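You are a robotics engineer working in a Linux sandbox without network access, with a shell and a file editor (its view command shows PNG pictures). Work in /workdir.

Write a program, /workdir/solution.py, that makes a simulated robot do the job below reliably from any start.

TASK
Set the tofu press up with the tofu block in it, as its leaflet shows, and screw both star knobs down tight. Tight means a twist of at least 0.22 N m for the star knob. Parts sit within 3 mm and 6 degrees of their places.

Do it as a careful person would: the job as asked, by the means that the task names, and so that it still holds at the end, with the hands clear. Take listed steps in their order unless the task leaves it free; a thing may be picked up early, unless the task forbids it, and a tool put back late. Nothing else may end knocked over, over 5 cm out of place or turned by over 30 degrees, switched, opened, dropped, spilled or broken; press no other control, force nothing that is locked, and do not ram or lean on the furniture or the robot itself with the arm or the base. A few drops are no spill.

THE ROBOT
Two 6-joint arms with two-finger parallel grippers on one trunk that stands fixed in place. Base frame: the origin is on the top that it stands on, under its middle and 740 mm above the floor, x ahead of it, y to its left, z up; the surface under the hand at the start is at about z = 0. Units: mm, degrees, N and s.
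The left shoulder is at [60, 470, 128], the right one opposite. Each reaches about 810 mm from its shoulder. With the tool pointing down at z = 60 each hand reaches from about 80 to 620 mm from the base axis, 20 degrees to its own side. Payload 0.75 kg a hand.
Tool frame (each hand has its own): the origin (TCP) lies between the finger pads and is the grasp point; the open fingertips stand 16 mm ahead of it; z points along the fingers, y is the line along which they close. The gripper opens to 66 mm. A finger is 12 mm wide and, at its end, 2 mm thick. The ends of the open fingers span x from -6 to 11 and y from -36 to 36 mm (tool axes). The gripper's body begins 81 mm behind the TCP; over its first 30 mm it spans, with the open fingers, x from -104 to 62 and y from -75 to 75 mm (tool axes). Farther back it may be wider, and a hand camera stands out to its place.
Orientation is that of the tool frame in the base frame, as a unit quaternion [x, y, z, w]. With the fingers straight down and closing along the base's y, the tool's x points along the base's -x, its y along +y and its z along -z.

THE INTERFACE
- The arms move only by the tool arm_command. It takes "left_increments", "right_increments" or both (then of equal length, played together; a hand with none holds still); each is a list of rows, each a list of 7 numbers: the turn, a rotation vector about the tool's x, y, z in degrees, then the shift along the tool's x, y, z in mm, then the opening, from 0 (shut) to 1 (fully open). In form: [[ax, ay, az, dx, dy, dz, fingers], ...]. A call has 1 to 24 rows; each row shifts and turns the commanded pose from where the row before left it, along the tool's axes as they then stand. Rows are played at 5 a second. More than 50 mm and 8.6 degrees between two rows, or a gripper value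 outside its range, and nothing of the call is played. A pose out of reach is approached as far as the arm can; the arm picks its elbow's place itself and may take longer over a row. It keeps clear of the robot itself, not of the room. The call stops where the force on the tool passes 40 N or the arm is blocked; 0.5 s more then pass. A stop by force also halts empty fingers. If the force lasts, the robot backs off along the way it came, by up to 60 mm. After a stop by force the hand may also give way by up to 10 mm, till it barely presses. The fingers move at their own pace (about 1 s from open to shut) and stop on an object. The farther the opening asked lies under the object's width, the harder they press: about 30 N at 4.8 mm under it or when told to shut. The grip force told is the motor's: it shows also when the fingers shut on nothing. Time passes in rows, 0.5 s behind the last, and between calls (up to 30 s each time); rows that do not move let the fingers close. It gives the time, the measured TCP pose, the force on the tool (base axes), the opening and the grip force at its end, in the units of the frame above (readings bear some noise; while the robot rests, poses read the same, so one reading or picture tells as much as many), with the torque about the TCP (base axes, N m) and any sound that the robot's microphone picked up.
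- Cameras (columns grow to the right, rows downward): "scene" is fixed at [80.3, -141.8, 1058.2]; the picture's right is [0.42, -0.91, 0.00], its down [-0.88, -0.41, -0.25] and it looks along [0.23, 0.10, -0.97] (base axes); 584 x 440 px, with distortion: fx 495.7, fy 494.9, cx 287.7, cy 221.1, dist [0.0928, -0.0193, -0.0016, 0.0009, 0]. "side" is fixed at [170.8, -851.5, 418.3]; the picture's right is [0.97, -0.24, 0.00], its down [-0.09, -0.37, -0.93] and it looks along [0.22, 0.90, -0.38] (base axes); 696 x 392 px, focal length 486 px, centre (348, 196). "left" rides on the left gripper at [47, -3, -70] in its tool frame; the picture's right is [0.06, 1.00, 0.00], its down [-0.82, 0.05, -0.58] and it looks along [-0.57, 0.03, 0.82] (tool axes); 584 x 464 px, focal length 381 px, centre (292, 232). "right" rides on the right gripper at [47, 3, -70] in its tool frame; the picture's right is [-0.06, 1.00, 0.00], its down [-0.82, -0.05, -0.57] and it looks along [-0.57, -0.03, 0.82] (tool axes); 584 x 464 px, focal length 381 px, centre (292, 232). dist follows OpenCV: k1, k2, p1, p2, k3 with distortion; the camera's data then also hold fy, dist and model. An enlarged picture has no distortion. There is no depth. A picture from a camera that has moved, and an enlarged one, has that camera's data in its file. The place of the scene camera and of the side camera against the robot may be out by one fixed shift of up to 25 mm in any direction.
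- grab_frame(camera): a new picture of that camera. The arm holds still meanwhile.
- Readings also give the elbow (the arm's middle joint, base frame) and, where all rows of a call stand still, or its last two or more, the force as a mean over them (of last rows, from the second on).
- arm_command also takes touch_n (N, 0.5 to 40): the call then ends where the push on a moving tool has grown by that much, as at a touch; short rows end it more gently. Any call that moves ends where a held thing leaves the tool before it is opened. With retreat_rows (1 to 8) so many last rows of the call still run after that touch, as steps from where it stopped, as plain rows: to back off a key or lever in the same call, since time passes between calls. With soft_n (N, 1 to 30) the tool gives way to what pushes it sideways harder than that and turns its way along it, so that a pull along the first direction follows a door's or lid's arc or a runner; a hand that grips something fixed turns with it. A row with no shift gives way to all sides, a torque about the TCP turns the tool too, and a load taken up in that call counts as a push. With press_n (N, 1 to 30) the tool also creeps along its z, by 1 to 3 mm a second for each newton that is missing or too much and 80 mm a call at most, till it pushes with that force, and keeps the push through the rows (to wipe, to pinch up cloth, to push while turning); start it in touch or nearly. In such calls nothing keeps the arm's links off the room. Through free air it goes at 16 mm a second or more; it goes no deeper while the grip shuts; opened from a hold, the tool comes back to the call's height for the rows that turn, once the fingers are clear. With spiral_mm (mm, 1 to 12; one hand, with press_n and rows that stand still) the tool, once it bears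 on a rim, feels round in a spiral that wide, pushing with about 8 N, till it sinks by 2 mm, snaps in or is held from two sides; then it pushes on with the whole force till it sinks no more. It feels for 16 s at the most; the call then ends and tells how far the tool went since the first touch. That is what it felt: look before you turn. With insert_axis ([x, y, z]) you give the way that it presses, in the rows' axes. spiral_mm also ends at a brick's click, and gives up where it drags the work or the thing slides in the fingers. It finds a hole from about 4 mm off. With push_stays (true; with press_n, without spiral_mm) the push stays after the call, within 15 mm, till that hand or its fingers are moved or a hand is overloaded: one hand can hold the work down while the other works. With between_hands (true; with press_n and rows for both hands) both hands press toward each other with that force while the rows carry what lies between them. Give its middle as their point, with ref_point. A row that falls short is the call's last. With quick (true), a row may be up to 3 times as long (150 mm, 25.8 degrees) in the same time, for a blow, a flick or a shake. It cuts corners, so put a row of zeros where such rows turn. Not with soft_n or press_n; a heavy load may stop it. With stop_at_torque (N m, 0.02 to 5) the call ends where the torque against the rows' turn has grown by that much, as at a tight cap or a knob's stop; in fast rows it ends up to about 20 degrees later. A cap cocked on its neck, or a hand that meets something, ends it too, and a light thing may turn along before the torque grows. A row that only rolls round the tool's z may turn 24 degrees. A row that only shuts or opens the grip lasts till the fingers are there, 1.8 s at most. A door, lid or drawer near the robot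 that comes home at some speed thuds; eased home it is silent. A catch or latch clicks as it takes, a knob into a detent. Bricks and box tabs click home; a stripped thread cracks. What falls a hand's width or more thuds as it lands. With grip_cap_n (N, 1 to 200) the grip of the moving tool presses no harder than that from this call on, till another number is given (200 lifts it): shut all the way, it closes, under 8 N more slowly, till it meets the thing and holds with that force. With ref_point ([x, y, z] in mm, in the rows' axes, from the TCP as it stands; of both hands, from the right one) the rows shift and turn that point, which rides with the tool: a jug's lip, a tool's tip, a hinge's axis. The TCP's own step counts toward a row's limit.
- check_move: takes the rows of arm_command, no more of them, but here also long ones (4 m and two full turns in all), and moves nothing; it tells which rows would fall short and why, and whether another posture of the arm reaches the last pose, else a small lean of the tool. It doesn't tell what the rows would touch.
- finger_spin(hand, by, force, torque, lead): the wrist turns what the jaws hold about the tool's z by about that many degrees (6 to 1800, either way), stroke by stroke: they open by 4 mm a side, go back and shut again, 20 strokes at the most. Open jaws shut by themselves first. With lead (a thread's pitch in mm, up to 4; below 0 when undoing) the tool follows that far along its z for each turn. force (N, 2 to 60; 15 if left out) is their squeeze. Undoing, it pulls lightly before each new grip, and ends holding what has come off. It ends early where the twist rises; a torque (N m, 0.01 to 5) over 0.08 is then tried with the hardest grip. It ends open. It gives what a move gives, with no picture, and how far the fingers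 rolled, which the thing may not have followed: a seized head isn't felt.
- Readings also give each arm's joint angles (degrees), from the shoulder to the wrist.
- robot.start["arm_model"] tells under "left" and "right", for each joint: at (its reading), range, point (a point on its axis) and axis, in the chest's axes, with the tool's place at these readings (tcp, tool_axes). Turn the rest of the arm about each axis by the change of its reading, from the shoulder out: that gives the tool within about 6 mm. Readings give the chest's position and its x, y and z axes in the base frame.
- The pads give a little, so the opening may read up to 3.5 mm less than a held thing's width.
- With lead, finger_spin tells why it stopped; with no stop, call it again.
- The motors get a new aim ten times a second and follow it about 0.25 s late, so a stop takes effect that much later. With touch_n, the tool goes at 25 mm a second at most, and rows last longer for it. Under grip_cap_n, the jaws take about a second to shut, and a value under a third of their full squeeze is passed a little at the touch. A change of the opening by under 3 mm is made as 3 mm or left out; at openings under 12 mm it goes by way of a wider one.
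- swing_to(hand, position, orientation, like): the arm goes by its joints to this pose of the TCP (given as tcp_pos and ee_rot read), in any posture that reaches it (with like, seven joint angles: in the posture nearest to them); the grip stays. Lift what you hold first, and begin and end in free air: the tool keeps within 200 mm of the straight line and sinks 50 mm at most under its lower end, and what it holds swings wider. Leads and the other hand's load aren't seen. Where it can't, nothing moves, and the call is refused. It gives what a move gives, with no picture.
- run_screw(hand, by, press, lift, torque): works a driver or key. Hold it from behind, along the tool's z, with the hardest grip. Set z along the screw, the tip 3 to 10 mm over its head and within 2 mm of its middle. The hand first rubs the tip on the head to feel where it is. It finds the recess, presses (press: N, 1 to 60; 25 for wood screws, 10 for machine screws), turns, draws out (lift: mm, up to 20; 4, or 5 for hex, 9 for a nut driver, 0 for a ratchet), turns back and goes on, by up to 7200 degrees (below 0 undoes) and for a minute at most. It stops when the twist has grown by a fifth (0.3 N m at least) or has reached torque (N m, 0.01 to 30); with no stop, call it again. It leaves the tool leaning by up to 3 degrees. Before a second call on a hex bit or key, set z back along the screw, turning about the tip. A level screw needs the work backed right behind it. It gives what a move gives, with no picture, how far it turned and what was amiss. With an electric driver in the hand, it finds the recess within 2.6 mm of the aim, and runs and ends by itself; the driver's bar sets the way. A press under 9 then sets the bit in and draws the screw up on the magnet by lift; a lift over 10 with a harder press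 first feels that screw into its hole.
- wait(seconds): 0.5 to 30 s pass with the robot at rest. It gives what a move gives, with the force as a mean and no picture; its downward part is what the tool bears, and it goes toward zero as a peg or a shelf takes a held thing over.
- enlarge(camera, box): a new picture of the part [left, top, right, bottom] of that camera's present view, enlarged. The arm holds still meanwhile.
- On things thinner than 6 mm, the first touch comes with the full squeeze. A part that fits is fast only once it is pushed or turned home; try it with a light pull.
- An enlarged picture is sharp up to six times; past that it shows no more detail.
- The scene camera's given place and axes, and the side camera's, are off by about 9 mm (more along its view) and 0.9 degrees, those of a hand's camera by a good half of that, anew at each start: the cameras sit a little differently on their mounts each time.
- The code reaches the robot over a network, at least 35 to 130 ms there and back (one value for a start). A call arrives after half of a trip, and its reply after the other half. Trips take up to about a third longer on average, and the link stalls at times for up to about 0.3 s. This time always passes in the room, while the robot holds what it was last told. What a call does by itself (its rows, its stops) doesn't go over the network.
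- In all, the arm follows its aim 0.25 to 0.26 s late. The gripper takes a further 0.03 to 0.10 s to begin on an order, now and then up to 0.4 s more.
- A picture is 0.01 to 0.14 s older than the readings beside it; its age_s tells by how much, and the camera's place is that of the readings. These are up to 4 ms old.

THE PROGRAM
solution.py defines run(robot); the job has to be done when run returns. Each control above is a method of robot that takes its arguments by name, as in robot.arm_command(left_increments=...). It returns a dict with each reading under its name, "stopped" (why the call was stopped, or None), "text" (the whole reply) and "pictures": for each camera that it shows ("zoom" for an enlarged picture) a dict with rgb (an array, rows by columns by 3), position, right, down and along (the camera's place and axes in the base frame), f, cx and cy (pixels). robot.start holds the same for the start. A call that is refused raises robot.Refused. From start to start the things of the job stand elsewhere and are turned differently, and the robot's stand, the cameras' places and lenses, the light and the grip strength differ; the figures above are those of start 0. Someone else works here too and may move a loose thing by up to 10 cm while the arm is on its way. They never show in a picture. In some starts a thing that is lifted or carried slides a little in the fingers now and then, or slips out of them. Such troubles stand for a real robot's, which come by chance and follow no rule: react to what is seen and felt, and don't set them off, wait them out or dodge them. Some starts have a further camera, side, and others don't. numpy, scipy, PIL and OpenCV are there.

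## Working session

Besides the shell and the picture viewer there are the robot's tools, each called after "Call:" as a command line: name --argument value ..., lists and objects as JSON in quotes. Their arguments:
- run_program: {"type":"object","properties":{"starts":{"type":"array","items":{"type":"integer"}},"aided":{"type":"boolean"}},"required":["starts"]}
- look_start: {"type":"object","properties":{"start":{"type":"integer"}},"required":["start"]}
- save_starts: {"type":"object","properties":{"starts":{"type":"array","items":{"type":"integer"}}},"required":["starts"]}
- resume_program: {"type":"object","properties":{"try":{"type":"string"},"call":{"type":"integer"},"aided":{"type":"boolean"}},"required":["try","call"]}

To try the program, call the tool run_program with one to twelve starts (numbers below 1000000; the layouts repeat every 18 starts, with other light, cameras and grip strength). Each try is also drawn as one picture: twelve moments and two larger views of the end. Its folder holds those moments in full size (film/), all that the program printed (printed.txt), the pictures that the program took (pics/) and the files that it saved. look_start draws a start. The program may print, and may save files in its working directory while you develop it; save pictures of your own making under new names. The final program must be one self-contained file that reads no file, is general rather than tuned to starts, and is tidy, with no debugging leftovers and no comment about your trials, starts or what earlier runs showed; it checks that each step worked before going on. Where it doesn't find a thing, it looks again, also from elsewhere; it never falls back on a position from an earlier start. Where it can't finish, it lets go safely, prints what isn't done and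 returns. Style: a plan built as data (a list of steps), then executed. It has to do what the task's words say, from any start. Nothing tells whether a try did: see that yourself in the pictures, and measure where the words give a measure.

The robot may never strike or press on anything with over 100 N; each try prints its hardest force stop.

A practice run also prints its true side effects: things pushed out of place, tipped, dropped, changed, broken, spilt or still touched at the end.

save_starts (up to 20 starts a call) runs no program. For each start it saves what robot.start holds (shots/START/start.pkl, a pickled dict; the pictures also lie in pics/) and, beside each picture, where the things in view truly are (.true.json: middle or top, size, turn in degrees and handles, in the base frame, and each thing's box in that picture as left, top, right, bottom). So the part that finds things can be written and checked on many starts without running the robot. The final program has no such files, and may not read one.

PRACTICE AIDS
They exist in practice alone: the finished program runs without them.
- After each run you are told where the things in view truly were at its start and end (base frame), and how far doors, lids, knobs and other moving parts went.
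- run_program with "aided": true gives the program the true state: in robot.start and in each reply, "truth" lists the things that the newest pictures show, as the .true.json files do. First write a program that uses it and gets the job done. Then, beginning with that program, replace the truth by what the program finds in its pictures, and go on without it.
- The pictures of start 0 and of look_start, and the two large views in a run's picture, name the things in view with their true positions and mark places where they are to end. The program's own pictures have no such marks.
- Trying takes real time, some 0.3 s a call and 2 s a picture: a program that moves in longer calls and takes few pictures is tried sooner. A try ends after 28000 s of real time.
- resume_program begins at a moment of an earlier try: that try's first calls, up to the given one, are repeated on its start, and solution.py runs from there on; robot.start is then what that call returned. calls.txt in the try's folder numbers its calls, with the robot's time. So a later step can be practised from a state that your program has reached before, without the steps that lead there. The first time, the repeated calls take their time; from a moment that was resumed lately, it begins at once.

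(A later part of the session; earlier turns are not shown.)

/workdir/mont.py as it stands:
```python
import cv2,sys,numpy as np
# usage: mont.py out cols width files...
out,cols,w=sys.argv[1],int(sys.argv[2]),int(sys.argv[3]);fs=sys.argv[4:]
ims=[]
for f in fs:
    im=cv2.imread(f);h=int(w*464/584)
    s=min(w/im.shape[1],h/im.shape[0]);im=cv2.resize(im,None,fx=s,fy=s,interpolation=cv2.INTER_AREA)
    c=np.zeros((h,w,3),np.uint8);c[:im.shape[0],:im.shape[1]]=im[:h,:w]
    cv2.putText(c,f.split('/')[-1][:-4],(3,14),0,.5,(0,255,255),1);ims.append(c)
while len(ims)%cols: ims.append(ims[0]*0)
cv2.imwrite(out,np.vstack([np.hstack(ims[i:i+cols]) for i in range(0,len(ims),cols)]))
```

Call:
run_program --starts '[38,39,40,44,45,46,47,48]' --aided true

```text
start 38: the program ran to its end; ended at 771 s after 719 calls; force stops 0; side effects: none; picture: runs/051_start38/film.png
truly, at the start (base frame, mm): press base middle [406.0, -10.0, 66.0], turned -70.0 degrees; drip pan middle [427.0, 209.0, 11.0], turned 16.0 degrees; draining grid middle [210.0, 263.0, 19.0], turned -44.0 degrees; tofu block middle [341.0, 453.0, 25.0], turned -67.0 degrees; pressing board middle [421.0, -331.0, 17.0], turned -7.0 degrees; steel collar middle [178.0, 84.0, 4.0], turned 143.0 degrees; spacer sleeve middle [222.0, -177.0, 12.0], turned -22.0 degrees; steel collar middle [246.0, -29.0, 4.0], turned 5.0 degrees; spacer sleeve middle [287.0, -180.0, 12.0], turned 23.0 degrees; star knob middle [53.0, -219.0, 11.0], turned -8.0 degrees; star knob middle [117.0, -95.0, 11.0], turned 94.0 degrees; tofu press leaflet middle [626.0, 15.0, 133.0], turned -90.0 degrees; tofu dish middle [341.0, 453.0, 5.0], turned -67.0 degrees
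truly, at the end (base frame, mm): press base middle [406.0, -10.0, 66.0], turned -70.0 degrees; drip pan middle [406.0, -9.0, 31.0], turned -70.0 degrees; draining grid middle [406.0, -11.0, 43.0], turned 110.0 degrees; tofu block middle [406.0, -10.0, 53.0], turned -70.0 degrees; pressing board middle [406.0, -10.0, 91.0], turned 110.0 degrees; steel collar middle [376.0, 75.0, 92.0], turned 165.0 degrees; spacer sleeve middle [376.0, 74.0, 108.0], turned 17.0 degrees; steel collar middle [436.0, -95.0, 92.0], turned 0.0 degrees; spacer sleeve middle [436.0, -95.0, 108.0], turned 1.0 degrees; star knob middle [53.0, -219.0, 11.0], turned -8.0 degrees; star knob middle [416.0, -67.0, 102.0], turned -124.0 degrees; tofu dish middle [340.0, 453.0, 5.0], turned -67.0 degrees; salt pot middle [307.0, -790.0, 21.0], turned -90.0 degrees; juice glass middle [397.0, -790.0, 43.0], turned -90.0 degrees

start 39: the program ran to its end; ended at 1305 s after 1093 calls; force stops 0; side effects: none; picture: runs/051_start39/film.png
truly, at the start (base frame, mm): press base middle [314.0, 2.0, 66.0], turned 84.0 degrees; drip pan middle [442.0, 417.0, 11.0], turned -71.0 degrees; draining grid middle [190.0, 292.0, 19.0], turned 24.0 degrees; tofu block middle [255.0, 448.0, 25.0], turned -83.0 degrees; pressing board middle [485.0, -304.0, 17.0], turned 69.0 degrees; steel collar middle [132.0, -119.0, 4.0], turned 142.0 degrees; spacer sleeve middle [314.0, -337.0, 12.0], turned -124.0 degrees; steel collar middle [79.0, 24.0, 4.0], turned -110.0 degrees; spacer sleeve middle [445.0, -64.0, 12.0], turned -142.0 degrees; star knob middle [147.0, -212.0, 11.0], turned -5.0 degrees; star knob middle [79.0, -261.0, 11.0], turned 135.0 degrees; tofu dish middle [255.0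, 448.0, 5.0], turned -83.0 degrees; light switch rocker middle [684.0, 500.0, 453.0], turned to 7.0 degrees (shut -7.0, open 7.0)
truly, at the end (base frame, mm): press base middle [313.0, 3.0, 66.0], turned 86.0 degrees; drip pan middle [313.0, 3.0, 31.0], turned -94.0 degrees; draining grid middle [313.0, 2.0, 43.0], turned -94.0 degrees; tofu block middle [312.0, 3.0, 53.0], turned -95.0 degrees; pressing board middle [313.0, 3.0, 91.0], turned 85.0 degrees; steel collar middle [320.0, 93.0, 92.0], turned 151.0 degrees; spacer sleeve middle [306.0, -87.0, 108.0], turned -76.0 degrees; steel collar middle [306.0, -87.0, 92.0], turned -87.0 degrees; spacer sleeve middle [320.0, 92.0, 108.0], turned -89.0 degrees; star knob middle [320.0, 93.0, 130.0], turned 25.0 degrees; star knob middle [306.0, -86.0, 130.0], turned 94.0 degrees; tofu dish middle [255.0, 448.0, 5.0], turned -83.0 degrees; salt pot middle [257.0, -740.0, 21.0], turned -90.0 degrees; juice glass middle [347.0, -740.0, 43.0], turned -90.0 degrees; oil cruet middle [367.0, -840.0, 46.0], turned -90.0 degrees
truly, parts that move: light switch rocker turns from -7 (shut) to 7 (open) degrees: 7 at the start, 7 to 7 on the way, 7 at the end

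start 40: the program ran to its end; ended at 2906 s after 2413 calls; force stops 0; side effects: none; picture: runs/051_start40/film.png
truly, at the start (base frame, mm): press base middle [397.0, -1.0, 66.0], turned 113.0 degrees; drip pan middle [337.0, 217.0, 11.0], turned -7.0 degrees; draining grid middle [153.0, 90.0, 19.0], turned -102.0 degrees; tofu block middle [268.0, 377.0, 25.0], turned -75.0 degrees; pressing board middle [450.0, -273.0, 17.0], turned -87.0 degrees; steel collar middle [300.0, -221.0, 4.0], turned -68.0 degrees; spacer sleeve middle [183.0, -407.0, 12.0], turned 8.0 degrees; steel collar middle [179.0, -39.0, 4.0], turned -53.0 degrees; spacer sleeve middle [156.0, -310.0, 12.0], turned -88.0 degrees; star knob middle [104.0, -117.0, 11.0], turned -85.0 degrees; star knob middle [351.0, -343.0, 11.0], turned 102.0 degrees; tofu dish middle [268.0, 377.0, 5.0], turned -75.0 degrees
truly, at the end (base frame, mm): press base middle [388.0, -12.0, 66.0], turned 106.0 degrees; drip pan middle [389.0, -10.0, 31.0], turned -74.0 degrees; draining grid middle [389.0, -9.0, 43.0], turned -74.0 degrees; tofu block middle [388.0, -7.0, 53.0], turned -74.0 degrees; pressing board middle [389.0, -11.0, 91.0], turned -74.0 degrees; steel collar middle [413.0, -98.0, 92.0], turned -92.0 degrees; spacer sleeve middle [364.0, 74.0, 108.0], turned 67.0 degrees; steel collar middle [364.0, 74.0, 92.0], turned -23.0 degrees; spacer sleeve middle [413.0, -98.0, 108.0], turned -56.0 degrees; star knob middle [363.0, 75.0, 130.0], turned -144.0 degrees; star knob middle [413.0, -98.0, 130.0], turned 118.0 degrees; tofu dish middle [267.0, 377.0, 5.0], turned -75.0 degrees; salt pot middle [307.0, -790.0, 21.0], turned -90.0 degrees; juice glass middle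 [397.0, -790.0, 43.0], turned -90.0 degrees

start 44: the program ran to its end; ended at 1393 s after 1144 calls; force stops 0; side effects: none; picture: runs/051_start44/film.png
truly, at the start (base frame, mm): press base middle [335.0, 62.0, 66.0], turned -86.0 degrees; drip pan middle [377.0, 301.0, 11.0], turned -54.0 degrees; draining grid middle [155.0, 258.0, 19.0], turned -3.0 degrees; tofu block middle [392.0, 486.0, 25.0], turned -91.0 degrees; pressing board middle [508.0, -257.0, 17.0], turned 179.0 degrees; steel collar middle [205.0, 135.0, 4.0], turned 21.0 degrees; spacer sleeve middle [276.0, -262.0, 12.0], turned -111.0 degrees; steel collar middle [185.0, 67.0, 4.0], turned 135.0 degrees; spacer sleeve middle [301.0, -164.0, 12.0], turned 85.0 degrees; star knob middle [182.0, -150.0, 11.0], turned -116.0 degrees; star knob middle [361.0, -134.0, 11.0], turned 137.0 degrees; tofu press leaflet middle [621.0, 33.0, 133.0], turned -87.0 degrees
truly, at the end (base frame, mm): press base middle [323.0, 55.0, 66.0], turned -91.0 degrees; drip pan middle [324.0, 56.0, 31.0], turned -91.0 degrees; draining grid middle [324.0, 56.0, 43.0], turned -91.0 degrees; tofu block middle [323.0, 57.0, 53.0], turned 89.0 degrees; pressing board middle [323.0, 55.0, 91.0], turned -91.0 degrees; steel collar middle [325.0, 145.0, 92.0], turned 119.0 degrees; spacer sleeve middle [326.0, 145.0, 108.0], turned -69.0 degrees; steel collar middle [321.0, -35.0, 92.0], turned 81.0 degrees; spacer sleeve middle [322.0, -34.0, 108.0], turned 65.0 degrees; star knob middle [326.0, 145.0, 130.0], turned 86.0 degrees; star knob middle [321.0, -35.0, 130.0], turned 113.0 degrees; tofu dish middle [392.0, 486.0, 5.0], turned -91.0 degrees; juice glass middle [397.0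, -740.0, 43.0], turned -90.0 degrees

start 45: the program ran to its end; ended at 779 s after 694 calls; force stops 0; side effects: none; picture: runs/051_start45/film.png
truly, at the start (base frame, mm): press base middle [333.0, 94.0, 66.0], turned 93.0 degrees; drip pan middle [342.0, 300.0, 11.0], turned -90.0 degrees; draining grid middle [116.0, 195.0, 19.0], turned 64.0 degrees; tofu block middle [273.0, 468.0, 25.0], turned -97.0 degrees; pressing board middle [360.0, -215.0, 17.0], turned -97.0 degrees; steel collar middle [14.0, -196.0, 4.0], turned 104.0 degrees; spacer sleeve middle [239.0, -118.0, 12.0], turned 136.0 degrees; steel collar middle [209.0, -62.0, 4.0], turned 87.0 degrees; spacer sleeve middle [127.0, 80.0, 12.0], turned -124.0 degrees; star knob middle [264.0, -401.0, 11.0], turned -154.0 degrees; star knob middle [223.0, -285.0, 11.0], turned 42.0 degrees; tofu press leaflet middle [534.0, 48.0, 133.0], turned -90.0 degrees; tofu dish middle [273.0, 468.0, 5.0], turned -97.0 degrees
truly, at the end (base frame, mm): press base middle [333.0, 94.0, 66.0], turned 93.0 degrees; drip pan middle [332.0, 94.0, 31.0], turned -87.0 degrees; draining grid middle [333.0, 95.0, 43.0], turned 93.0 degrees; tofu block middle [333.0, 94.0, 53.0], turned 93.0 degrees; pressing board middle [334.0, 95.0, 91.0], turned -87.0 degrees; steel collar middle [327.0, 183.0, 92.0], turned 105.0 degrees; spacer sleeve middle [338.0, 3.0, 108.0], turned 144.0 degrees; steel collar middle [338.0, 4.0, 92.0], turned 123.0 degrees; spacer sleeve middle [328.0, 183.0, 108.0], turned -113.0 degrees; star knob middle [350.0, 37.0, 98.0], turned -27.0 degrees; star knob middle [223.0, -285.0, 11.0], turned 42.0 degrees; tofu dish middle [273.0, 468.0, 5.0], turned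 -97.0 degrees; juice glass middle [297.0, -740.0, 43.0], turned -90.0 degrees; salt pot middle [207.0, -740.0, 21.0], turned -90.0 degrees; oil cruet middle [317.0, -840.0, 46.0], turned -90.0 degrees

start 46: the program ran to its end; ended at 1183 s after 978 calls; force stops 0; side effects: none; picture: runs/051_start46/film.png
truly, at the start (base frame, mm): press base middle [223.0, 10.0, 66.0], turned 76.0 degrees; drip pan middle [277.0, 260.0, 11.0], turned 179.0 degrees; draining grid middle [74.0, 250.0, 19.0], turned 145.0 degrees; tofu block middle [269.0, 453.0, 25.0], turned -120.0 degrees; pressing board middle [399.0, -330.0, 17.0], turned -12.0 degrees; steel collar middle [199.0, -269.0, 4.0], turned 71.0 degrees; spacer sleeve middle [168.0, -316.0, 12.0], turned 62.0 degrees; steel collar middle [33.0, -185.0, 4.0], turned -155.0 degrees; spacer sleeve middle [88.0, -115.0, 12.0], turned 42.0 degrees; star knob middle [355.0, -88.0, 11.0], turned 87.0 degrees; star knob middle [206.0, -454.0, 11.0], turned 139.0 degrees; tofu press leaflet middle [526.0, 15.0, 133.0], turned -90.0 degrees
truly, at the end (base frame, mm): press base middle [222.0, 9.0, 66.0], turned 77.0 degrees; drip pan middle [223.0, 9.0, 31.0], turned 77.0 degrees; draining grid middle [222.0, 11.0, 43.0], turned 77.0 degrees; tofu block middle [222.0, 10.0, 53.0], turned 77.0 degrees; pressing board middle [223.0, 9.0, 91.0], turned 77.0 degrees; steel collar middle [201.0, -79.0, 92.0], turned 79.0 degrees; spacer sleeve middle [202.0, -79.0, 108.0], turned 80.0 degrees; steel collar middle [243.0, 96.0, 92.0], turned 153.0 degrees; spacer sleeve middle [243.0, 96.0, 108.0], turned 93.0 degrees; star knob middle [243.0, 97.0, 130.0], turned 73.0 degrees; star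 knob middle [201.0, -79.0, 130.0], turned 176.0 degrees; tofu dish middle [269.0, 453.0, 5.0], turned -120.0 degrees; juice glass middle [297.0, -790.0, 43.0], turned -90.0 degrees; salt pot middle [207.0, -790.0, 21.0], turned -90.0 degrees

start 47: the program ran to its end; ended at 1246 s after 1072 calls; force stops 0; side effects: none; picture: runs/051_start47/film.png
truly, at the start (base frame, mm): press base middle [254.0, 87.0, 66.0], turned 98.0 degrees; drip pan middle [440.0, 309.0, 11.0], turned 91.0 degrees; draining grid middle [237.0, 286.0, 19.0], turned 180.0 degrees; tofu block middle [320.0, 487.0, 25.0], turned -102.0 degrees; pressing board middle [435.0, -205.0, 17.0], turned -94.0 degrees; steel collar middle [121.0, -14.0, 4.0], turned -79.0 degrees; spacer sleeve middle [423.0, 170.0, 12.0], turned -65.0 degrees; steel collar middle [239.0, -76.0, 4.0], turned 72.0 degrees; spacer sleeve middle [255.0, -203.0, 12.0], turned 39.0 degrees; star knob middle [325.0, -291.0, 11.0], turned 112.0 degrees; star knob middle [425.0, 45.0, 11.0], turned 177.0 degrees; tofu press leaflet middle [624.0, 93.0, 133.0], turned -92.0 degrees; tofu dish middle [320.0, 487.0, 5.0], turned -102.0 degrees
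truly, at the end (base frame, mm): press base middle [251.0, 85.0, 66.0], turned 96.0 degrees; drip pan middle [252.0, 85.0, 31.0], turned 96.0 degrees; draining grid middle [251.0, 85.0, 43.0], turned 96.0 degrees; tofu block middle [251.0, 85.0, 53.0], turned 96.0 degrees; pressing board middle [250.0, 85.0, 91.0], turned -84.0 degrees; steel collar middle [242.0, 175.0, 92.0], turned -100.0 degrees; spacer sleeve middle [242.0, 175.0, 108.0], turned -85.0 degrees; steel collar middle [260.0, -4.0, 92.0], turned 64.0 degrees; spacer sleeve middle [260.0, -3.0, 108.0], turned 42.0 degrees; star knob middle [261.0, -4.0, 130.0], turned 63.0 degrees; star knob middle [242.0, 175.0, 130.0], turned 162.0 degrees; tofu dish middle [320.0, 487.0, 5.0], turned -102.0 degrees; juice glass middle [397.0, -740.0, 43.0], turned -90.0 degrees; pepper shaker middle [237.0, -840.0, 31.0], turned -90.0 degrees

start 48: the program ran to its end; ended at 1535 s after 1317 calls; force stops 0; side effects: none; picture: runs/051_start48/film.png
truly, at the start (base frame, mm): press base middle [373.0, -27.0, 66.0], turned 179.0 degrees; drip pan middle [408.0, 230.0, 11.0], turned -15.0 degrees; draining grid middle [163.0, 209.0, 19.0], turned -108.0 degrees; tofu block middle [248.0, 422.0, 25.0], turned -90.0 degrees; pressing board middle [258.0, -328.0, 17.0], turned 55.0 degrees; steel collar middle [423.0, -317.0, 4.0], turned 90.0 degrees; spacer sleeve middle [180.0, 64.0, 12.0], turned 35.0 degrees; steel collar middle [430.0, -173.0, 4.0], turned 19.0 degrees; spacer sleeve middle [230.0, -3.0, 12.0], turned -105.0 degrees; star knob middle [164.0, -16.0, 11.0], turned 110.0 degrees; star knob middle [214.0, -110.0, 11.0], turned -126.0 degrees; tofu press leaflet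 middle [622.0, 105.0, 133.0], turned -87.0 degrees; tofu dish middle [248.0, 422.0, 5.0], turned -90.0 degrees
truly, at the end (base frame, mm): press base middle [363.0, -72.0, 66.0], turned 168.0 degrees; drip pan middle [363.0, -72.0, 31.0], turned -12.0 degrees; draining grid middle [363.0, -72.0, 43.0], turned 168.0 degrees; tofu block middle [364.0, -73.0, 53.0], turned 168.0 degrees; pressing board middle [364.0, -73.0, 91.0], turned -12.0 degrees; steel collar middle [276.0, -54.0, 92.0], turned 122.0 degrees; spacer sleeve middle [451.0, -91.0, 108.0], turned 24.0 degrees; steel collar middle [451.0, -91.0, 92.0], turned -20.0 degrees; spacer sleeve middle [276.0, -54.0, 108.0], turned -163.0 degrees; star knob middle [451.0, -91.0, 130.0], turned 72.0 degrees; star knob middle [275.0, -53.0, 130.0], turned -105.0 degrees; tofu dish middle [248.0, 422.0, 5.0], turned -90.0 degrees
```

```bash
cd /workdir && python3 ev.py 051
```

```text
051_start38 GAVEUP [knob 403.4 dz-119.3 y0 t0] [knob 34.5 dz-28.3 y0 t168] calls 639 home 2 felt 1 | 10:star knob is not where it was; 10:star knob is not where it was; 10:star knob is not where it was; 10:star knob is not where it was; 10:star knob is not where it was
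051_start39 DONE calls 1088 home 3 felt 0 | 
051_start40 GAVEUP [pan 2.2 dz0.0 y0 t0] [grid 3.2 dz0.4 y0 t0] [block 5.0 dz0.4 y0 t0] calls 1215 home 3 felt 2 | 8:spacer sleeve is not where it was; 13:star knob is not tight on its seat; 14:star knob is not tight on its seat; 14:star knob is not tight on its seat; 14:star knob is not tight on its seat; 14:star knob is not tight on its seat; 14:star knob is not tight on its seat
051_start44 DONE calls 1139 home 1 felt 2 | 5:steel collar has shifted in fingers
051_start45 GAVEUP [knob 35.1 dz-32.3 y0 t180] [knob 311.0 dz-119.3 y0 t0] calls 619 home 2 felt 1 | 10:star knob is not where it was; 10:star knob is not where it was; 10:star knob is not where it was; 10:star knob is not where it was; 10:star knob is not where it was
051_start46 DONE calls 973 home 2 felt 2 | 
051_start47 DONE calls 1067 home 3 felt 0 | 5:steel collar is not where it was
051_start48 DONE calls 1312 home 3 felt 3 | 13:fingers missed star knob
```

```bash
cd /workdir; for s in 38 45; do echo "--- $s"; awk '/== 9 /{p=1} p' runs/051_start$s/fits.txt | grep -v "fit.* base ok\|board ok" | sed 's/  */ /g' | cut -c1-190 | head -42; done
```

```text
--- 38
# == 9 put a star knob on the first rod call 592 cpu 51
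fit182 right star knob ok sh 0.95 n 171 sur 2.1 rot [-0.11 -0.07 0.7 ] pos [ 1.49 1.82 -0.81] TRUE-est [-1. 2. 1.] tilt 0
# hold star knob right 0.65 [0. 0. 8.] 72.0 lean 6 
fit183 right star knob ok sh 0.75 n 211 sur 1.5 rot [ 0.09 -0.01 0.06] pos [-0.61 -0.48 0.73] TRUE-est [-0. 2. -0.] tilt 0
# grip star knob 35.3 200 [ 2.44 -0.09 25.76] [ 0.4 -0.1 6. ]
fit184 right star knob ok sh 0.78 n 180 sur 0.4 rot [-0.86 0.28 -0.12] pos [-0.11 -0.29 0.57] TRUE-est [ 1. 3. -1.] tilt 2
# load [ 2.66 0.12 25.22] 2.6 35.3
fit187 right star knob ok sh 0.84 n 180 sur 0.3 rot [ 0.15 -0.41 -0.09] pos [ 0.18 0.13 -0.21] TRUE-est [-1. 4. 0.] tilt 1
# load [ 2.5 0.12 25.41] 0.4 35.3
fit190 right star knob ok sh 0.86 n 180 sur 0.0 rot [ 0.03 -0.01 -0.03] pos [ 0.02 0.02 -0.03] TRUE-est [-1. 4. 0.] tilt 1
# load [ 2.48 0.13 25.45] 0.4 35.3
# over [-0.02 -0.02 0.14 -0.36 -0.38 1.85]
# down [-0.36 -0.38 6.95] [-2.2 -1.2 -0.9] 2.1
# down [0.5 0.52 4.4 ] [1.1 0.3 1.1] 1.6
# down [ 0.28 -0.29 2.61] [1.9 1.6 1.8] 1.8
# down [ 0.38 -0.29 1.81] [1.1 1.4 1.3] 3.0
# down [ 0.15 0.21 -0.99] [2.8 3.5 4.1] 2.2
# then [ 0.33 -0.99 0. 0.23] [2.8 3.5 4.1]
fit193 right star knob ok sh 0.86 n 179 sur 0.6 rot [-0.69 0.31 -0.03] pos [-0.04 -0.16 -0.05] TRUE-est [-1. 4. 1.] tilt 0
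# load [ 2.63 0.05 25.48] 0.6 35.3
# now [ 0.81 -0.99 0. 0.59]
# down [ 0.44 0.86 -1.12] [2.8 2.7 8.2] 1.9
# slid [ 0.86 -1.12 0. 0.3 ] [2.8 2.7 8.2]
fit194 right star knob ok sh 0.71 n 187 sur 0.9 rot [-0.24 0.15 0.05] pos [ 0.27 0.5 -1.43] TRUE-est [-0. 4. 2.] tilt 0
# CONFIRM star knob True [ 0.19 -1.01 0. 0.25] [-0.34 0.4 ]
# == 10 run the first knob down to its sleeve call 639 cpu 54
# stroke right 216.0 lean -0.0
fit197 right star knob ok sh 0.69 n 205 sur 1.1 rot [0.23 0.05 0.1 ] pos [-0.19 -0.46 0.32] TRUE-est [-0. 4. 1.] tilt 0
fit200 right star knob ok sh 0.67 n 224 sur 1.9 rot [ 0.11 -0.07 -0.09] pos [-0.2 -0.12 0.6 ] TRUE-est [0. 4. 1.] tilt 0
# turned 216 False 0.03 other 0.4 297.0 z 126.7 base [405.7 -13.96] -70.4 boa74 sle96 sle96 kno0 kno133
fit203 right star knob BAD sh 0.14 n 231 sur 10.9 rot [ 0.02 1.09 -3.86] pos [ 1.47 0.17 -1.25] TRUE-est [-22. 32. -33.] tilt 168
fit204 right star knob BAD sh 0.13 n 230 sur 16.7 rot [-0.62 -0.45 -5.34] pos [-0.58 1.98 4.3 ] TRUE-est [-20. 30. -39.] tilt 168
fit205 right star knob BAD sh 0.15 n 234 sur 72.2 rot [-2.62 0.34 1.03] pos [ 1.8 4.83 -1.61] TRUE-est [-22. 27. -33.] tilt 168
# Setback: the star knob is not where it was
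fit207 scene star knob ok sh 0.90 n 49 sur 0.1 rot [ 0.01 -0.01 -0.15] pos [-0.24 -0.17 -0.82] TRUE-est [1. 4. 1.] tilt 0
# stroke right 216.0 lean -0.0
fit210 right star knob BAD sh 0.12 n 225 sur 91.0 rot [ -2.49 0.14 -22.08] pos [0.65 5.09 7.23] TRUE-est [-21. 26. -42.] tilt 168
fit211 right star knob BAD sh 0.20 n 199 sur 72.0 rot [-1.87 -1.27 7.44] pos [-2.44 3.86 6.56] TRUE-est [-18. 27. -41.] tilt 168
fit212 right star knob BAD sh 0.13 n 219 sur 102.5 rot [-3.18 -0.82 -1.58] pos [-0.78 5.58 5.05] TRUE-est [-19. 25. -39.] tilt 168
# Setback: the star knob is not where it was
fit214 scene star knob ok sh 0.90 n 49 sur 0.0 rot [ 0.01 -0.01 -0.05] pos [-0.21 -0.13 -0.74] TRUE-est [1. 4. 1.] tilt 0
# stroke right 216.0 lean -0.0
--- 45
# == 9 put a star knob on the first rod call 572 cpu 39
fit184 right star knob ok sh 0.93 n 163 sur 0.9 rot [ 0.04 0.1 -0.22] pos [-0.55 1.58 -0.83] TRUE-est [7. 1. 1.] tilt 0
# hold star knob right 1.09 [0. 0. 8.] 36.0 lean 6 
fit185 right star knob ok sh 0.92 n 232 sur 0.8 rot [0.01 0.09 0.05] pos [0.12 0.02 0.53] TRUE-est [ 6. 1. -0.] tilt 0
# grip star knob 35.4 200 [ 0.99 0.22 24.58] [1.5 1.6 6.4]
fit186 right star knob ok sh 0.93 n 178 sur 0.1 rot [-0.17 -0.22 -0.12] pos [-0.22 -0.21 0.07] TRUE-est [7. 2. 1.] tilt 1
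# load [ 1.26 -0.09 24.5 ] 0.7 35.4
fit189 right star knob ok sh 0.83 n 178 sur 0.1 rot [-0.32 0.1 -0.06] pos [-0.06 -0.12 0.09] TRUE-est [1. 2. 1.] tilt 0
# load [ 1.38 -0.13 24.41] 0.2 35.4
fit192 right star knob ok sh 0.80 n 179 sur 0.0 rot [-0.08 -0. -0.02] pos [ 0. -0.04 0.02] TRUE-est [ 2. 2. -1.] tilt 0
# load [ 1.4 -0.16 24.4 ] 0.2 35.4
# over [-0.28 0.11 -0.02 -0.53 0.14 4.15]
# down [ 0.26 -1.03 7.13] [4.6 7.6 0.4] 0.0
# down [ 0.16 -0.74 8.63] [-0.9 -1.3 -1.4] 3.5
# down [ 0.07 -0.34 15.28] [-3.2 -4.6 -2.4] 12.2
# then [ 0.25 15.3 0. 0.85] [-3.2 -4.6 -2.4]
# felt [2.2 3.2 7.7]
fit195 right star knob ok sh 0.84 n 179 sur 1.2 rot [-0.98 0.34 -0.14] pos [ 0.11 -0.01 -0.16] TRUE-est [2. 3. 0.] tilt 0
# load [ 1.37 -0.24 24.55] 0.0 35.4
# now [ 0.36 -0.83 0. 0.04]
# down [ 0.32 -0.28 -0.85] [1.6 2.3 7.7] 2.0
# down [ 0.23 -0.28 -0.87] [0.6 0.4 5.6] 4.0
# slid [ 0.29 -0.86 0. 0.3 ] [0.6 0.4 5.6]
fit197 right star knob ok sh 0.86 n 205 sur 1.2 rot [0.04 0.81 0.25] pos [-0. 0.52 -0.8 ] TRUE-est [2. 2. 0.] tilt 0
# CONFIRM star knob True [ 0.35 -0.6 0. 0.78] [-0.06 0.19]
# == 10 run the first knob down to its sleeve call 619 cpu 41
# stroke left 216.0 lean -0.0
fit200 left star knob ok sh 0.70 n 193 sur 3.0 rot [ 0.08 -0.38 -0.02] pos [-0.44 -0.52 0.53] TRUE-est [ 3. 2. -0.] tilt 0
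fit203 left star knob ok sh 0.75 n 214 sur 3.0 rot [-0.31 -0.23 0.06] pos [ 0.03 -0.23 -0.48] TRUE-est [2. 2. 0.] tilt 0
# turned 215 False 0.0 other -1.5 294.1 z 127.2 base [332.45 91.79] -87.9 boa74 sle96 sle96 kno133 kno0
fit206 left star knob BAD sh 0.14 n 218 sur 0.8 rot [0.36 0.26 1.53] pos [ 0.06 -0.29 0.02] TRUE-est [ 14. 35. -39.] tilt 180
fit207 left star knob BAD sh 0.19 n 230 sur 41.9 rot [-2.01 1.25 0.52] pos [3.13 1.65 0.41] TRUE-est [ 11. 33. -40.] tilt 180
fit208 left star knob BAD sh 0.19 n 246 sur 37.7 rot [-0.04 1.64 -8.25] pos [3.28 0.16 4.63] TRUE-est [ 11. 34. -44.] tilt 180
# Setback: the star knob is not where it was
fit210 scene star knob ok sh 0.84 n 49 sur 0.2 rot [ 0.01 -0. -0.55] pos [ 0.14 -0.18 -1.4 ] TRUE-est [5. 2. 2.] tilt 0
# stroke left 216.0 lean -0.0
fit213 left star knob BAD sh 0.13 n 215 sur 89.4 rot [-2.16 -1.52 11.67] pos [-3.21 4.36 5.12] TRUE-est [ 18. 30. -45.] tilt 180
fit214 left star knob BAD sh 0.14 n 207 sur 128.2 rot [-3.34 -1.17 -0.93] pos [-3.87 5.39 1.09] TRUE-est [ 18. 29. -40.] tilt 180
fit215 left star knob BAD sh 0.20 n 203 sur 148.1 rot [-3.15 -1.66 -5.83] pos [-4.01 5.36 9.16] TRUE-est [ 18. 29. -49.] tilt 180
# Setback: the star knob is not where it was
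fit217 scene star knob ok sh 0.84 n 49 sur 0.2 rot [ 0.01 -0. -0.1 ] pos [ 0.09 -0.24 -1.42] TRUE-est [5. 2. 2.] tilt 0
# stroke left 216.0 lean -0.0
```

```bash
cd /workdir && for s in 39 40 44 46 47 48; do echo "--- $s"; awk '/== 10 |== 12 /{n=0;p=1} p&&/stroke|turned/{print;n++} n>=3{p=0}' runs/051_start$s/fits.txt | sed 's/  */ /g; s/other.* z / z /; s/base \[[^]]*\]//; s/boa.*sle96//' | cut -c1-100 | paste - - - ; done; sed -n 615,632p runs/051_start45/calls.txt | paste -s; python3 mont.py tmp/m.png 3 500 runs/051_start45/fit203.jpg runs/051_start45/fit206.jpg runs/051_start45/fit210.jpg runs/051_start38/fit200.jpg runs/051_start38/fit203.jpg runs/051_start38/fit207.jpg
```

```text
--- 39
# stroke left 216.0 lean -0.0	# turned 216 False -0.02  z 127.0  84.1  kno126 kno0	# turned 216 False -0.06  z 126.3  84.2  kno126 kno0
# stroke right 216.0 lean -0.0	# turned 216 False -0.05  z 127.0  84.7  kno121 kno126	# turned 215 False -0.13  z 126.3  84.9  kno121 kno126
--- 40
# stroke right 216.0 lean -0.0	# turned 215 False -0.07  z 127.1  -67.1  kno0 kno127	# turned 215 False -0.04  z 126.3  -67.3  kno0 kno126
# stroke left 216.0 lean -0.0	# turned 216 False -0.05  z 126.9  -70.9  kno127 kno121	# turned 216 False -0.06  z 126.4  -71.0  kno126 kno121
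--- 44
# stroke right 216.0 lean -0.0	# turned 215 False -0.02  z 127.3  -86.8  kno0 kno127	# turned 216 False -0.06  z 126.7  -87.2  kno0 kno126
# stroke left 216.0 lean -0.0	# turned 216 False -0.02  z 127.4  -92.1  kno127 kno121	# turned 216 False -0.01  z 126.9  -92.2  kno126 kno121
--- 46
# stroke left 216.0 lean -0.0	# turned 216 False -0.07  z 127.5  76.6  kno127 kno0	# turned 216 False -0.07  z 126.8  76.6  kno126 kno0
# stroke right 216.0 lean -0.0	# turned 215 False -0.03  z 127.5  76.6  kno121 kno126	# turned 215 False -0.06  z 126.5  77.0  kno121 kno126
--- 47
# stroke right 216.0 lean -0.0	# turned 216 False -0.0  z 126.9  -82.1  kno134 kno0	# turned 216 False -0.04  z 126.9  -82.1  kno131 kno0
# stroke left 216.0 lean -0.0	# turned 215 False -0.04  z 127.1  -84.1  kno121 kno126	# turned 216 False -0.06  z 126.3  -84.3  kno121 kno126
--- 48
# stroke right 72.0 lean 18.000000000000007	# turned 72 False 0.04  z 126.6  -0.9  kno127 kno0	# turned 72 False 0.06  z 126.6  -1.3  kno127 kno0
# stroke right 216.0 lean -0.0	# turned 216 False -0.02  z 126.8  -18.9  kno121 kno127	# turned 216 False -0.05  z 126.1  -18.6  kno121 kno126
615 666.0 s arm_command	616 667.8 s arm_command	617 669.2 s arm_command	618 669.3 s grab_frame	619 669.5 s enlarge	620 674.5 s arm_command	621 679.1 s arm_command	622 680.0 s arm_command	623 680.9 s arm_command	624 681.0 s grab_frame	625 681.2 s enlarge	626 683.1 s arm_command	627 684.1 s arm_command	628 684.9 s arm_command	629 685.9 s arm_command	630 686.0 s grab_frame	631 686.3 s enlarge	632 687.5 s arm_command
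```

View /workdir/tmp/m.png

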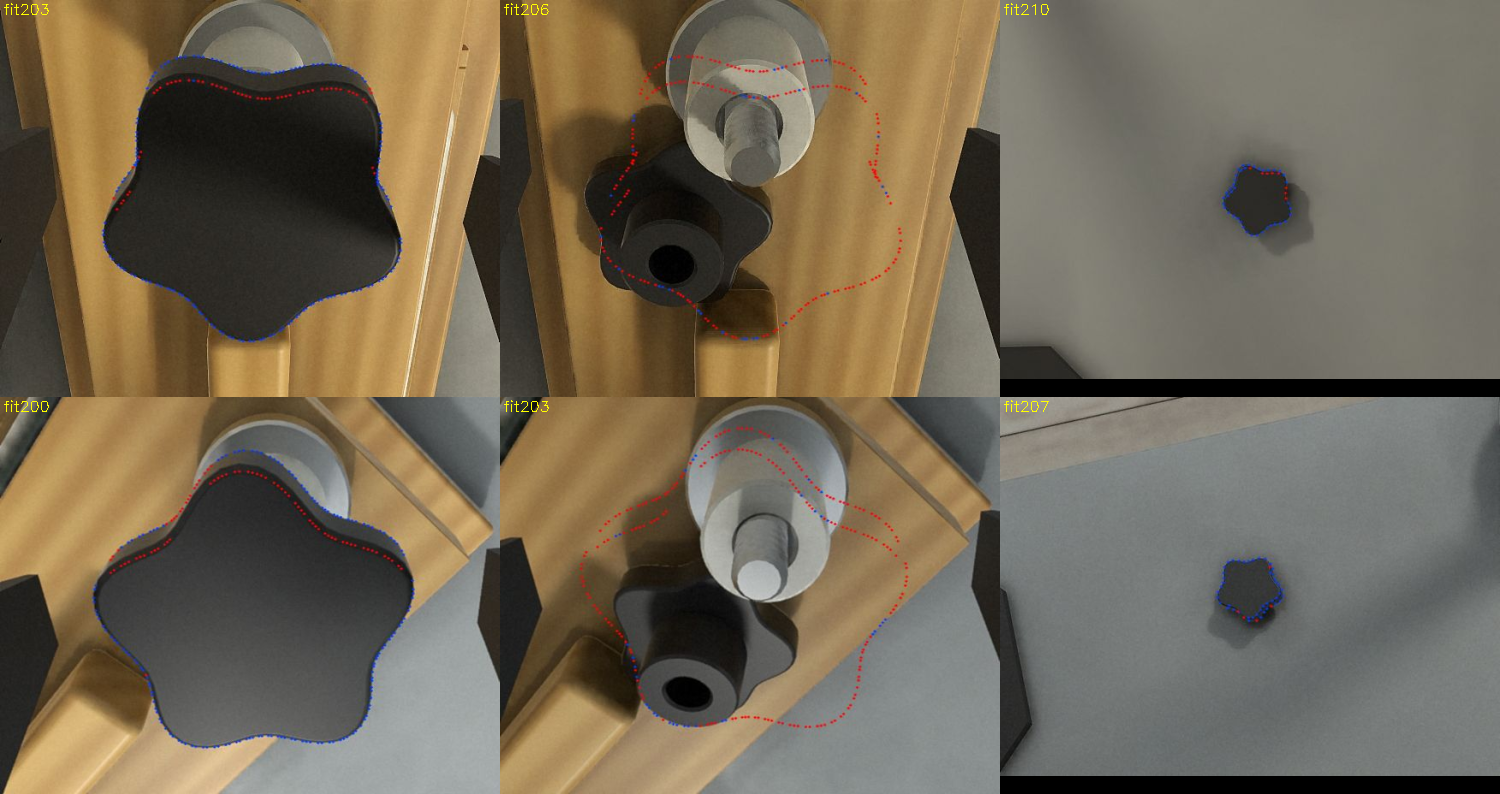

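```bash
cd /workdir && grep "turned\|== 1\|stroke\|Setback\|NOTE press\|NOTE tight" runs/051_start48/fits.txt | sed 's/  */ /g; s/other \([^ ]*\) [^ ]* z / o\1 z/; s/boa.*sle96//; s/np.float64(\(-\?[0-9]*\.[0-9]\)[0-9e-]*)/\1/g; s/# turned //; s/False/F/; s/\.\([0-9]\)[0-9]*/.\1/g; s/base //' | cut -c1-110 | awk '/^#/{print;n=0;next}{n++; if(n%3==1)print}' | head -60
```

```text
# == 1 put the drip pan into the frame call 56 cpu 9
# == 10 run the first knob down to its sleeve call 614 cpu 40
# stroke right 72.0 lean 18.0
72 F 0.0  o-0.7 z126.6 [374.6 -24.9] -0.9  kno127 kno0
72 F 0.0  o0.9 z126.2 [375.5 -28.0] -2.4  kno126 kno0
72 F 0.0  o0.7 z125.6 [375.9 -31.1] -3.9  kno126 kno0
72 F 0.0  o-0.9 z124.9 [375.6 -36.8] -6.7  kno125 kno0
73 F 0.0  o-1.0 z124.4 [375.5 -40.6] -8.5  kno124 kno0
72 F 0.0  o0.0 z123.5 [375.9 -46.2] -11.1  kno123 kno0
72 F -0.0  o-0.2 z122.8 [375.8 -48.7] -12.7  kno123 kno0
72 F 0.0  o-0.1 z122.1 [375.9 -55.0] -15.8  kno122 kno0
72 F 0.0  o0.7 z121.5 [376.2 -59.2] -17.9  kno121 kno0
# == 11 put a star knob on the second rod call 879 cpu 56
# == 12 run the second knob down to its sleeve call 921 cpu 58
# stroke right 216.0 lean -0.0
216 F -0.0  o-0.8 z126.8 [375.5 -59.1] -18.9  kno121 kno127
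216 F -0.0  o-0.4 z124.7 [373.1 -61.7] -17.7  kno121 kno124
215 F -0.0  o-0.1 z122.3 [371.6 -63.4 ] -16.8  kno121 kno122
# == 13 screw the first knob tight call 1011 cpu 61
# NOTE press {1: 4.3, -1: 4.3} [-0.2 0.1 -3.5] [ 0.1 -0.6 4.4] boa69 sle92 sle92 kno121 kno122
# stroke right 36.0 lean -0.0
36 F -0.0  o3.7 z121.1 [371.0 -64.5] -15.9 boa67 sle90 sle89 kno121 kno122
35 F -0.0  o4.4 z120.5 [371.2 -65.2] -16.3 boa67 sle89 sle89 kno120 kno122
# Setback: the fingers missed the star knob
# NOTE press {1: 5.0, -1: 4.9} [-0.6 -1.9 -7.2] [-0.5 0.7 4.3] boa69 sle91 sle91 kno120 kno122
# stroke right 72.0 lean -0.0
71 F -0.0  o3.4 z120.0 [371.5 -64.7] -16.6 boa66 sle89 sle88 kno120 kno122
# NOTE tight True 119.0  kno120 kno122
# == 14 screw the second knob tight call 1192 cpu 70
# NOTE press {1: 4.5, -1: 4.4} [ 1.5 -0.1 -5.6] [ 1.6 -1.5 4.2] boa69 sle91 sle91 kno120 kno122
# stroke right 108.0 lean 18.0
108 F 0.0  o4.3 z121.6 [371.3 -65.1] -17.3 boa67 sle89 sle89 kno120 kno122
108 F 0.0  o3.5 z120.7 [369.5 -67.2] -16.4 boa67 sle89 sle89 kno120 kno121
24 True -0.6  o2.1 z119.6 [365.8 -70.6] -14.2 boa70 sle92 sle92 kno120 kno120
# NOTE tight True 118.7  kno120 kno120
# == 15 take the hands away call 1312 cpu 75
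```

```bash
cd /workdir && awk '/== 13/{p=1} p' runs/051_start40/fits.txt | grep "turned\|== 1\|stroke\|Setback\|NOTE press\|NOTE tight\|pull" | sed 's/  */ /g; s/other \([^ ]*\) [^ ]* z / o\1 z/; s/sle[0-9]* //g; s/np.float64(\(-\?[0-9]*\.[0-9]\)[0-9e-]*)/\1/g; s/# turned /T/; s/False/F/; s/\.\([0-9][0-9]\)[0-9]*/.\1/g; s/base //' | cut -c1-130 | awk '/pull/{printf "(%s %s)",$3,$4;next}{print}' | head -52
```

```text
# == 13 screw the first knob tight call 998 cpu 75
# NOTE press {1: 5.4, -1: 4.9} [-0.5 -0.71 -6.15] [-1.3 0.1 4.1] boa69 kno121 kno121
# stroke right 144.0 lean 11.99
T144 F -0.02  o4.4 z120.9 [387.42 -5.07] -70.7 boa67 kno121 kno121
T144 F -0.09  o5.2 z120.7 [385.89 -6.41] -71.9 boa67 kno121 kno120
(2.2 -0.2)(1.5 -0.22)(1.9 -0.26)(1.8 -0.25)(2.2 -0.28)(1.6 -0.28)(2.2 -0.27)(2.1 -0.29)(2.1 -0.32)(0.5 -0.48)T160 True -0.48  o4.3 z120.3 [385.51 -6.82] -72.4 boa67 kno121 kno120
(0.1 -0.3)(0.8 -0.43)(2.5 -0.39)(1.2 -0.49)(2.4 -0.41)(2.3 -0.38)(2.3 -0.37)(1.9 -0.32)# NOTE tight F 118.69 boa74 kno121 kno120
# Setback: the star knob is not tight on its seat
# stroke right -216.0 lean -0.0
T-216 None 0.04  o-0.7 z118.7 [385.04 -9.06] -73.5 boa74 kno121 kno121
T-216 None 0.07  o-0.1 z119.8 [384.7 -9.64] -73.5 boa74 kno121 kno121
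# NOTE press {1: 4.7, -1: 4.2} [ 0.53 -1.61 -4.58] [-0.8 -0.8 3.7] boa69 kno121 kno121
# stroke right 144.0 lean -0.0
T144 F -0.02  o4.2 z120.8 [383.86 -8.28] -73.7 boa67 kno121 kno121
T144 F -0.03  o5.1 z120.6 [383.94 -8.49] -73.6 boa67 kno121 kno120
(0.0 -0.02)(0.6 -0.22)(1.8 -0.26)(1.8 -0.29)(1.8 -0.3)(1.9 -0.35)(1.9 -0.38)(2.3 -0.34)(1.8 -0.3)(1.1 -0.47)(1.5 -0.55)(1.6 -0.6)T147 True -0.6  o2.9 z120.2 [383.95 -8.51] -73.6 boa69 kno121 kno120
(-0.0 -0.3)(0.3 -0.56)# NOTE tight True 118.90 boa74 kno121 kno120
# == 14 screw the second knob tight call 1215 cpu 83
# NOTE press {1: 4.1, -1: 4.8} [-0.56 0.39 -6.48] [0.1 0.9 3.5] boa69 kno121 kno120
# stroke left 144.0 lean 18.00
T144 F 0.02  o3.1 z121.6 [383.92 -9.78] -74.0 boa67 kno120 kno120
T143 F -0.05  o3.1 z120.9 [383.75 -9.98] -74.1 boa67 kno120 kno120
(-0.0 -0.12)(1.2 -0.22)(2.1 -0.2)(1.7 -0.23)(2.1 -0.25)(1.2 -0.35)(2.0 -0.38)(1.7 -0.43)(1.3 -0.45)(1.2 -0.6)(2.0 -0.59)(2.4 -0.49)(2.2 -0.48)(2.2 -0.47)(2.3 -0.45)(2.2 -0.38)(2.3 -0.42)(2.1 -0.33)(2.1 -0.28)(3.5 -0.1)T41 F -0.1  o1.8 z120.2 [383.86 -10.14] -74.1 boa69 kno120 kno120
(0.0 -0.05)(0.1 -0.34)(1.0 -0.51)(1.3 -0.57)(2.3 -0.49)(1.9 -0.57)(2.1 -0.49)(3.1 -0.4)(1.4 -0.46)(2.4 -0.45)(2.2 -0.38)(2.4 -0.32)(1.8 -0.29)(2.6 -0.2)(2.2 -0.18)(3.0 -0.12)(1.8 -0.13)(1.2 -0.19)(1.2 -0.31)(1.4 -0.42)T37 F -0.42  o2.9 z119.7 [384.18 -10.12] -74.0 boa71 kno120 kno120
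(0.0 -0.13)(0.3 -0.38)(1.0 -0.52)(1.2 -0.67)T4 True -0.67  o0.4 z119.3 [384.38 -9.56] -73.9 boa71 kno120 kno120
(-0.0 -0.28)(1.0 -0.45)(1.7 -0.47)(2.0 -0.46)(2.1 -0.44)(2.2 -0.38)(2.3 -0.36)(2.0 -0.36)# NOTE tight F 119.18 boa74 kno120 kno120
# Setback: the star knob is not tight on its seat
# stroke left -180.0 lean -0.0
T-180 None 0.03  o-0.2 z119.2 [383.63 -9.05] -73.7 boa74 kno120 kno120
T-180 None 0.05  o-0.9 z120.0 [383.44 -9.12] -73.7 boa74 kno121 kno120
# NOTE press {1: 4.4, -1: 5.2} [ 1.14 1.16 -6.05] [-0.1 -0.8 4.5] boa69 kno121 kno120
# stroke left 144.0 lean 18.0
T144 F 0.03  o4.8 z121.2 [384.29 -10.18] -74.0 boa67 kno120 kno120
T144 F 0.01  o4.2 z120.6 [383.89 -10.04] -74.0 boa67 kno120 kno120
(-0.0 -0.06)(0.7 -0.26)(1.6 -0.26)(2.2 -0.22)(1.7 -0.25)(2.3 -0.26)(1.7 -0.29)(1.4 -0.35)(1.3 -0.51)(1.7 -0.44)(2.4 -0.42)(2.4 -0.36)(1.5 -0.4)(1.2 -0.55)(3.1 -0.38)(3.7 -0.16)(1.4 -0.23)(2.0 -0.2)(1.5 -0.3)(1.7 -0.29)T98 F -0.29  o2.2 z119.7 [384.09 -10.1 ] -74.0 boa69 kno120 kno120
(-0.0 -0.13)(0.6 -0.34)(1.1 -0.48)(1.2 -0.58)(2.1 -0.49)(2.5 -0.49)(1.9 -0.45)(2.5 -0.43)(2.0 -0.41)(2.1 -0.38)(2.2 -0.35)(2.3 -0.3)(3.1 -0.14)(2.2 -0.06)(1.6 -0.21)(2.1 -0.17)(1.4 -0.23)(1.5 -0.32)(2.0 -0.34)(1.2 -0.39)T37 F -0.39  o0.0 z119.4 [384.08 -10.02] -73.9 boa71 kno120 kno120
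(0.1 -0.13)(0.4 -0.37)(1.1 -0.41)(1.5 -0.5)(1.8 -0.54)(2.4 -0.5)(2.2 -0.5)(2.3 -0.49)(2.2 -0.4)(2.4 -0.41)(1.8 -0.35)(2.4 -0.32)(2.2 -0.33)(3.1 -0.13)(1.8 -0.14)(2.1 -0.14)(2.1 -0.15)(1.5 -0.28)(1.7 -0.29)(1.0 -0.43)T37 F -0.43  o0.8 z119.0 [383.93 -10.03] -73.9 boa72 kno120 kno120
(0.0 -0.08)(0.4 -0.32)(0.9 -0.47)(1.7 -0.54)(1.7 -0.53)(2.2 -0.53)(2.2 -0.5)(2.2 -0.46)(2.4 -0.41)(2.1 -0.39)(2.2 -0.33)(2.5 -0.26)(1.9 -0.27)(3.2 -0.09)(1.9 -0.13)(1.8 -0.12)(1.8 -0.16)(1.3 -0.24)(1.4 -0.37)(1.6 -0.4)T37 F -0.4  o0.7 z119.3 [384.02 -9.83] -74.0 boa73 kno120 kno120
(0.1 -0.13)(0.3 -0.34)(1.0 -0.44)(1.4 -0.58)(2.1 -0.55)(3.0 -0.38)(1.4 -0.47)(2.1 -0.47)(2.6 -0.41)(2.4 -0.36)(2.4 -0.29)(1.9 -0.34)(2.9 -0.16)(1.8 -0.2)(2.0 -0.24)(2.0 -0.16)(1.7 -0.21)(1.7 -0.27)(1.4 -0.36)(1.6 -0.44)T37 F -0.44  o-0.8 z119.3 [383.87 -9.81] -74.0 boa74 kno120 kno120
(0.1 -0.14)(0.4 -0.34)(0.9 -0.48)(1.4 -0.56)(2.4 -0.53)(2.4 -0.48)(1.9 -0.49)(2.2 -0.45)(2.4 -0.39)(2.1 -0.37)(2.2 -0.35)(2.3 -0.28)(1.9 -0.3)(3.5 -0.12)(1.7 -0.16)(1.8 -0.13)(2.0 -0.18)(1.7 -0.27)(1.5 -0.34)(1.6 -0.32)T37 F -0.32  o-0.1 z119.5 [383.85 -9.87] -74.0 boa74 kno120 kno120
(-0.0 -0.2)(0.4 -0.31)(1.0 -0.49)(1.6 -0.53)(2.1 -0.52)(1.9 -0.5)(2.2 -0.46)(2.1 -0.48)(2.4 -0.44)(2.2 -0.37)(2.3 -0.34)(2.7 -0.24)(1.8 -0.31)(3.5 -0.11)(1.7 -0.11)(1.9 -0.18)(1.5 -0.21)(1.6 -0.28)(1.6 -0.33)(1.5 -0.42)T38 F -0.42  o0.2 z119.6 [383.84 -9.89] -74.0 boa74 kno120 kno120
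(0.1 -0.2)(0.6 -0.33)(1.0 -0.46)(1.4 -0.52)(2.3 -0.56)(1.8 -0.53)(2.0 -0.52)(2.3 -0.46)(2.2 -0.49)(2.3 -0.42)(2.3 -0.35)(2.4 -0.32)(2.3 -0.29)(3.2 -0.1)(1.8 -0.08)(1.6 -0.14)(1.9 -0.18)(1.2 -0.29)(1.7 -0.29)(1.5 -0.41)T37 F -0.41  o1.2 z119.6 [383.8 -9.87] -74.0 boa74 kno120 kno120
(-0.2 -0.11)(0.5 -0.33)(0.8 -0.55)(1.5 -0.58)(2.3 -0.56)(2.0 -0.59)(2.6 -0.45)(1.6 -0.44)(2.6 -0.4)(2.2 -0.35)(2.4 -0.31)(2.4 -0.28)(2.0 -0.27)(2.2 -0.25)(3.1 -0.14)(1.8 -0.1)(1.6 -0.18)(1.7 -0.19)(1.7 -0.31)(1.0 -0.38)T37 F -0.38  o-0.4 z119.6 [383.95 -10. ] -74.0 boa74 kno120 kno120
(0.0 -0.13)(0.6 -0.33)(1.2 -0.42)(1.6 -0.55)(1.8 -0.5)(2.4 -0.49)(1.9 -0.48)(2.3 -0.46)(2.2 -0.44)(2.2 -0.34)(2.5 -0.34)(2.5 -0.22)(2.7 -0.15)(1.4 -0.2)(2.5 -0.18)(2.0 -0.13)(1.5 -0.25)(1.8 -0.26)(1.9 -0.32)(1.4 -0.43)T37 F -0.43  o-0.8 z119.6 [384. -9.92] -74.0 boa74 kno120 kno120
(0.1 -0.1)(0.3 -0.31)(1.0 -0.49)(1.7 -0.47)(1.6 -0.55)(2.5 -0.51)(1.9 -0.51)(2.1 -0.43)(2.3 -0.4)(2.3 -0.4)(2.3 -0.31)(2.4 -0.32)(1.9 -0.25)(3.2 -0.14)(2.0 -0.15)(1.9 -0.18)(1.6 -0.2)(1.4 -0.28)(1.4 -0.37)(1.9 -0.4)T37 F -0.4  o0.8 z119.6 [383.72 -10.07] -74.2 boa74 kno120 kno120
(-0.0 -0.04)(0.3 -0.34)(1.5 -0.43)(1.3 -0.53)(1.5 -0.6)(2.7 -0.47)(1.8 -0.44)(2.4 -0.44)(2.1 -0.4)(2.2 -0.38)(2.1 -0.35)(3.1 -0.2)(2.4 -0.13)(1.6 -0.19)(1.9 -0.2)(1.9 -0.2)(2.2 -0.21)(1.7 -0.27)(1.6 -0.32)(1.1 -0.41)T38 F -0.41  o0.0 z119.6 [383.91 -9.87] -74.1 boa74 kno120 kno120
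(-0.2 -0.13)(0.7 -0.32)(0.9 -0.46)(1.2 -0.61)T4 True -0.61  o0.0 z119.7 [384. -9.86] -74.0 boa74 kno120 kno120
(0.1 -0.3)(0.8 -0.38)(1.5 -0.5)(2.1 -0.43)(2.4 -0.42)(1.8 -0.44)(2.9 -0.37)(2.1 -0.25)# NOTE tight F 119.43 boa74 kno120 kno120
# Setback: the star knob is not tight on its seat
# stroke left -180.0 lean -0.0
T-179 None 0.04  o-1.5 z119.4 [383.21 -9.19] -73.8 boa74 kno120 kno120
# NOTE press {1: 4.9, -1: 5.2} [ 2.08 1.85 -6.7 ] [-0.6 0.6 4.8] boa68 kno120 kno120
```

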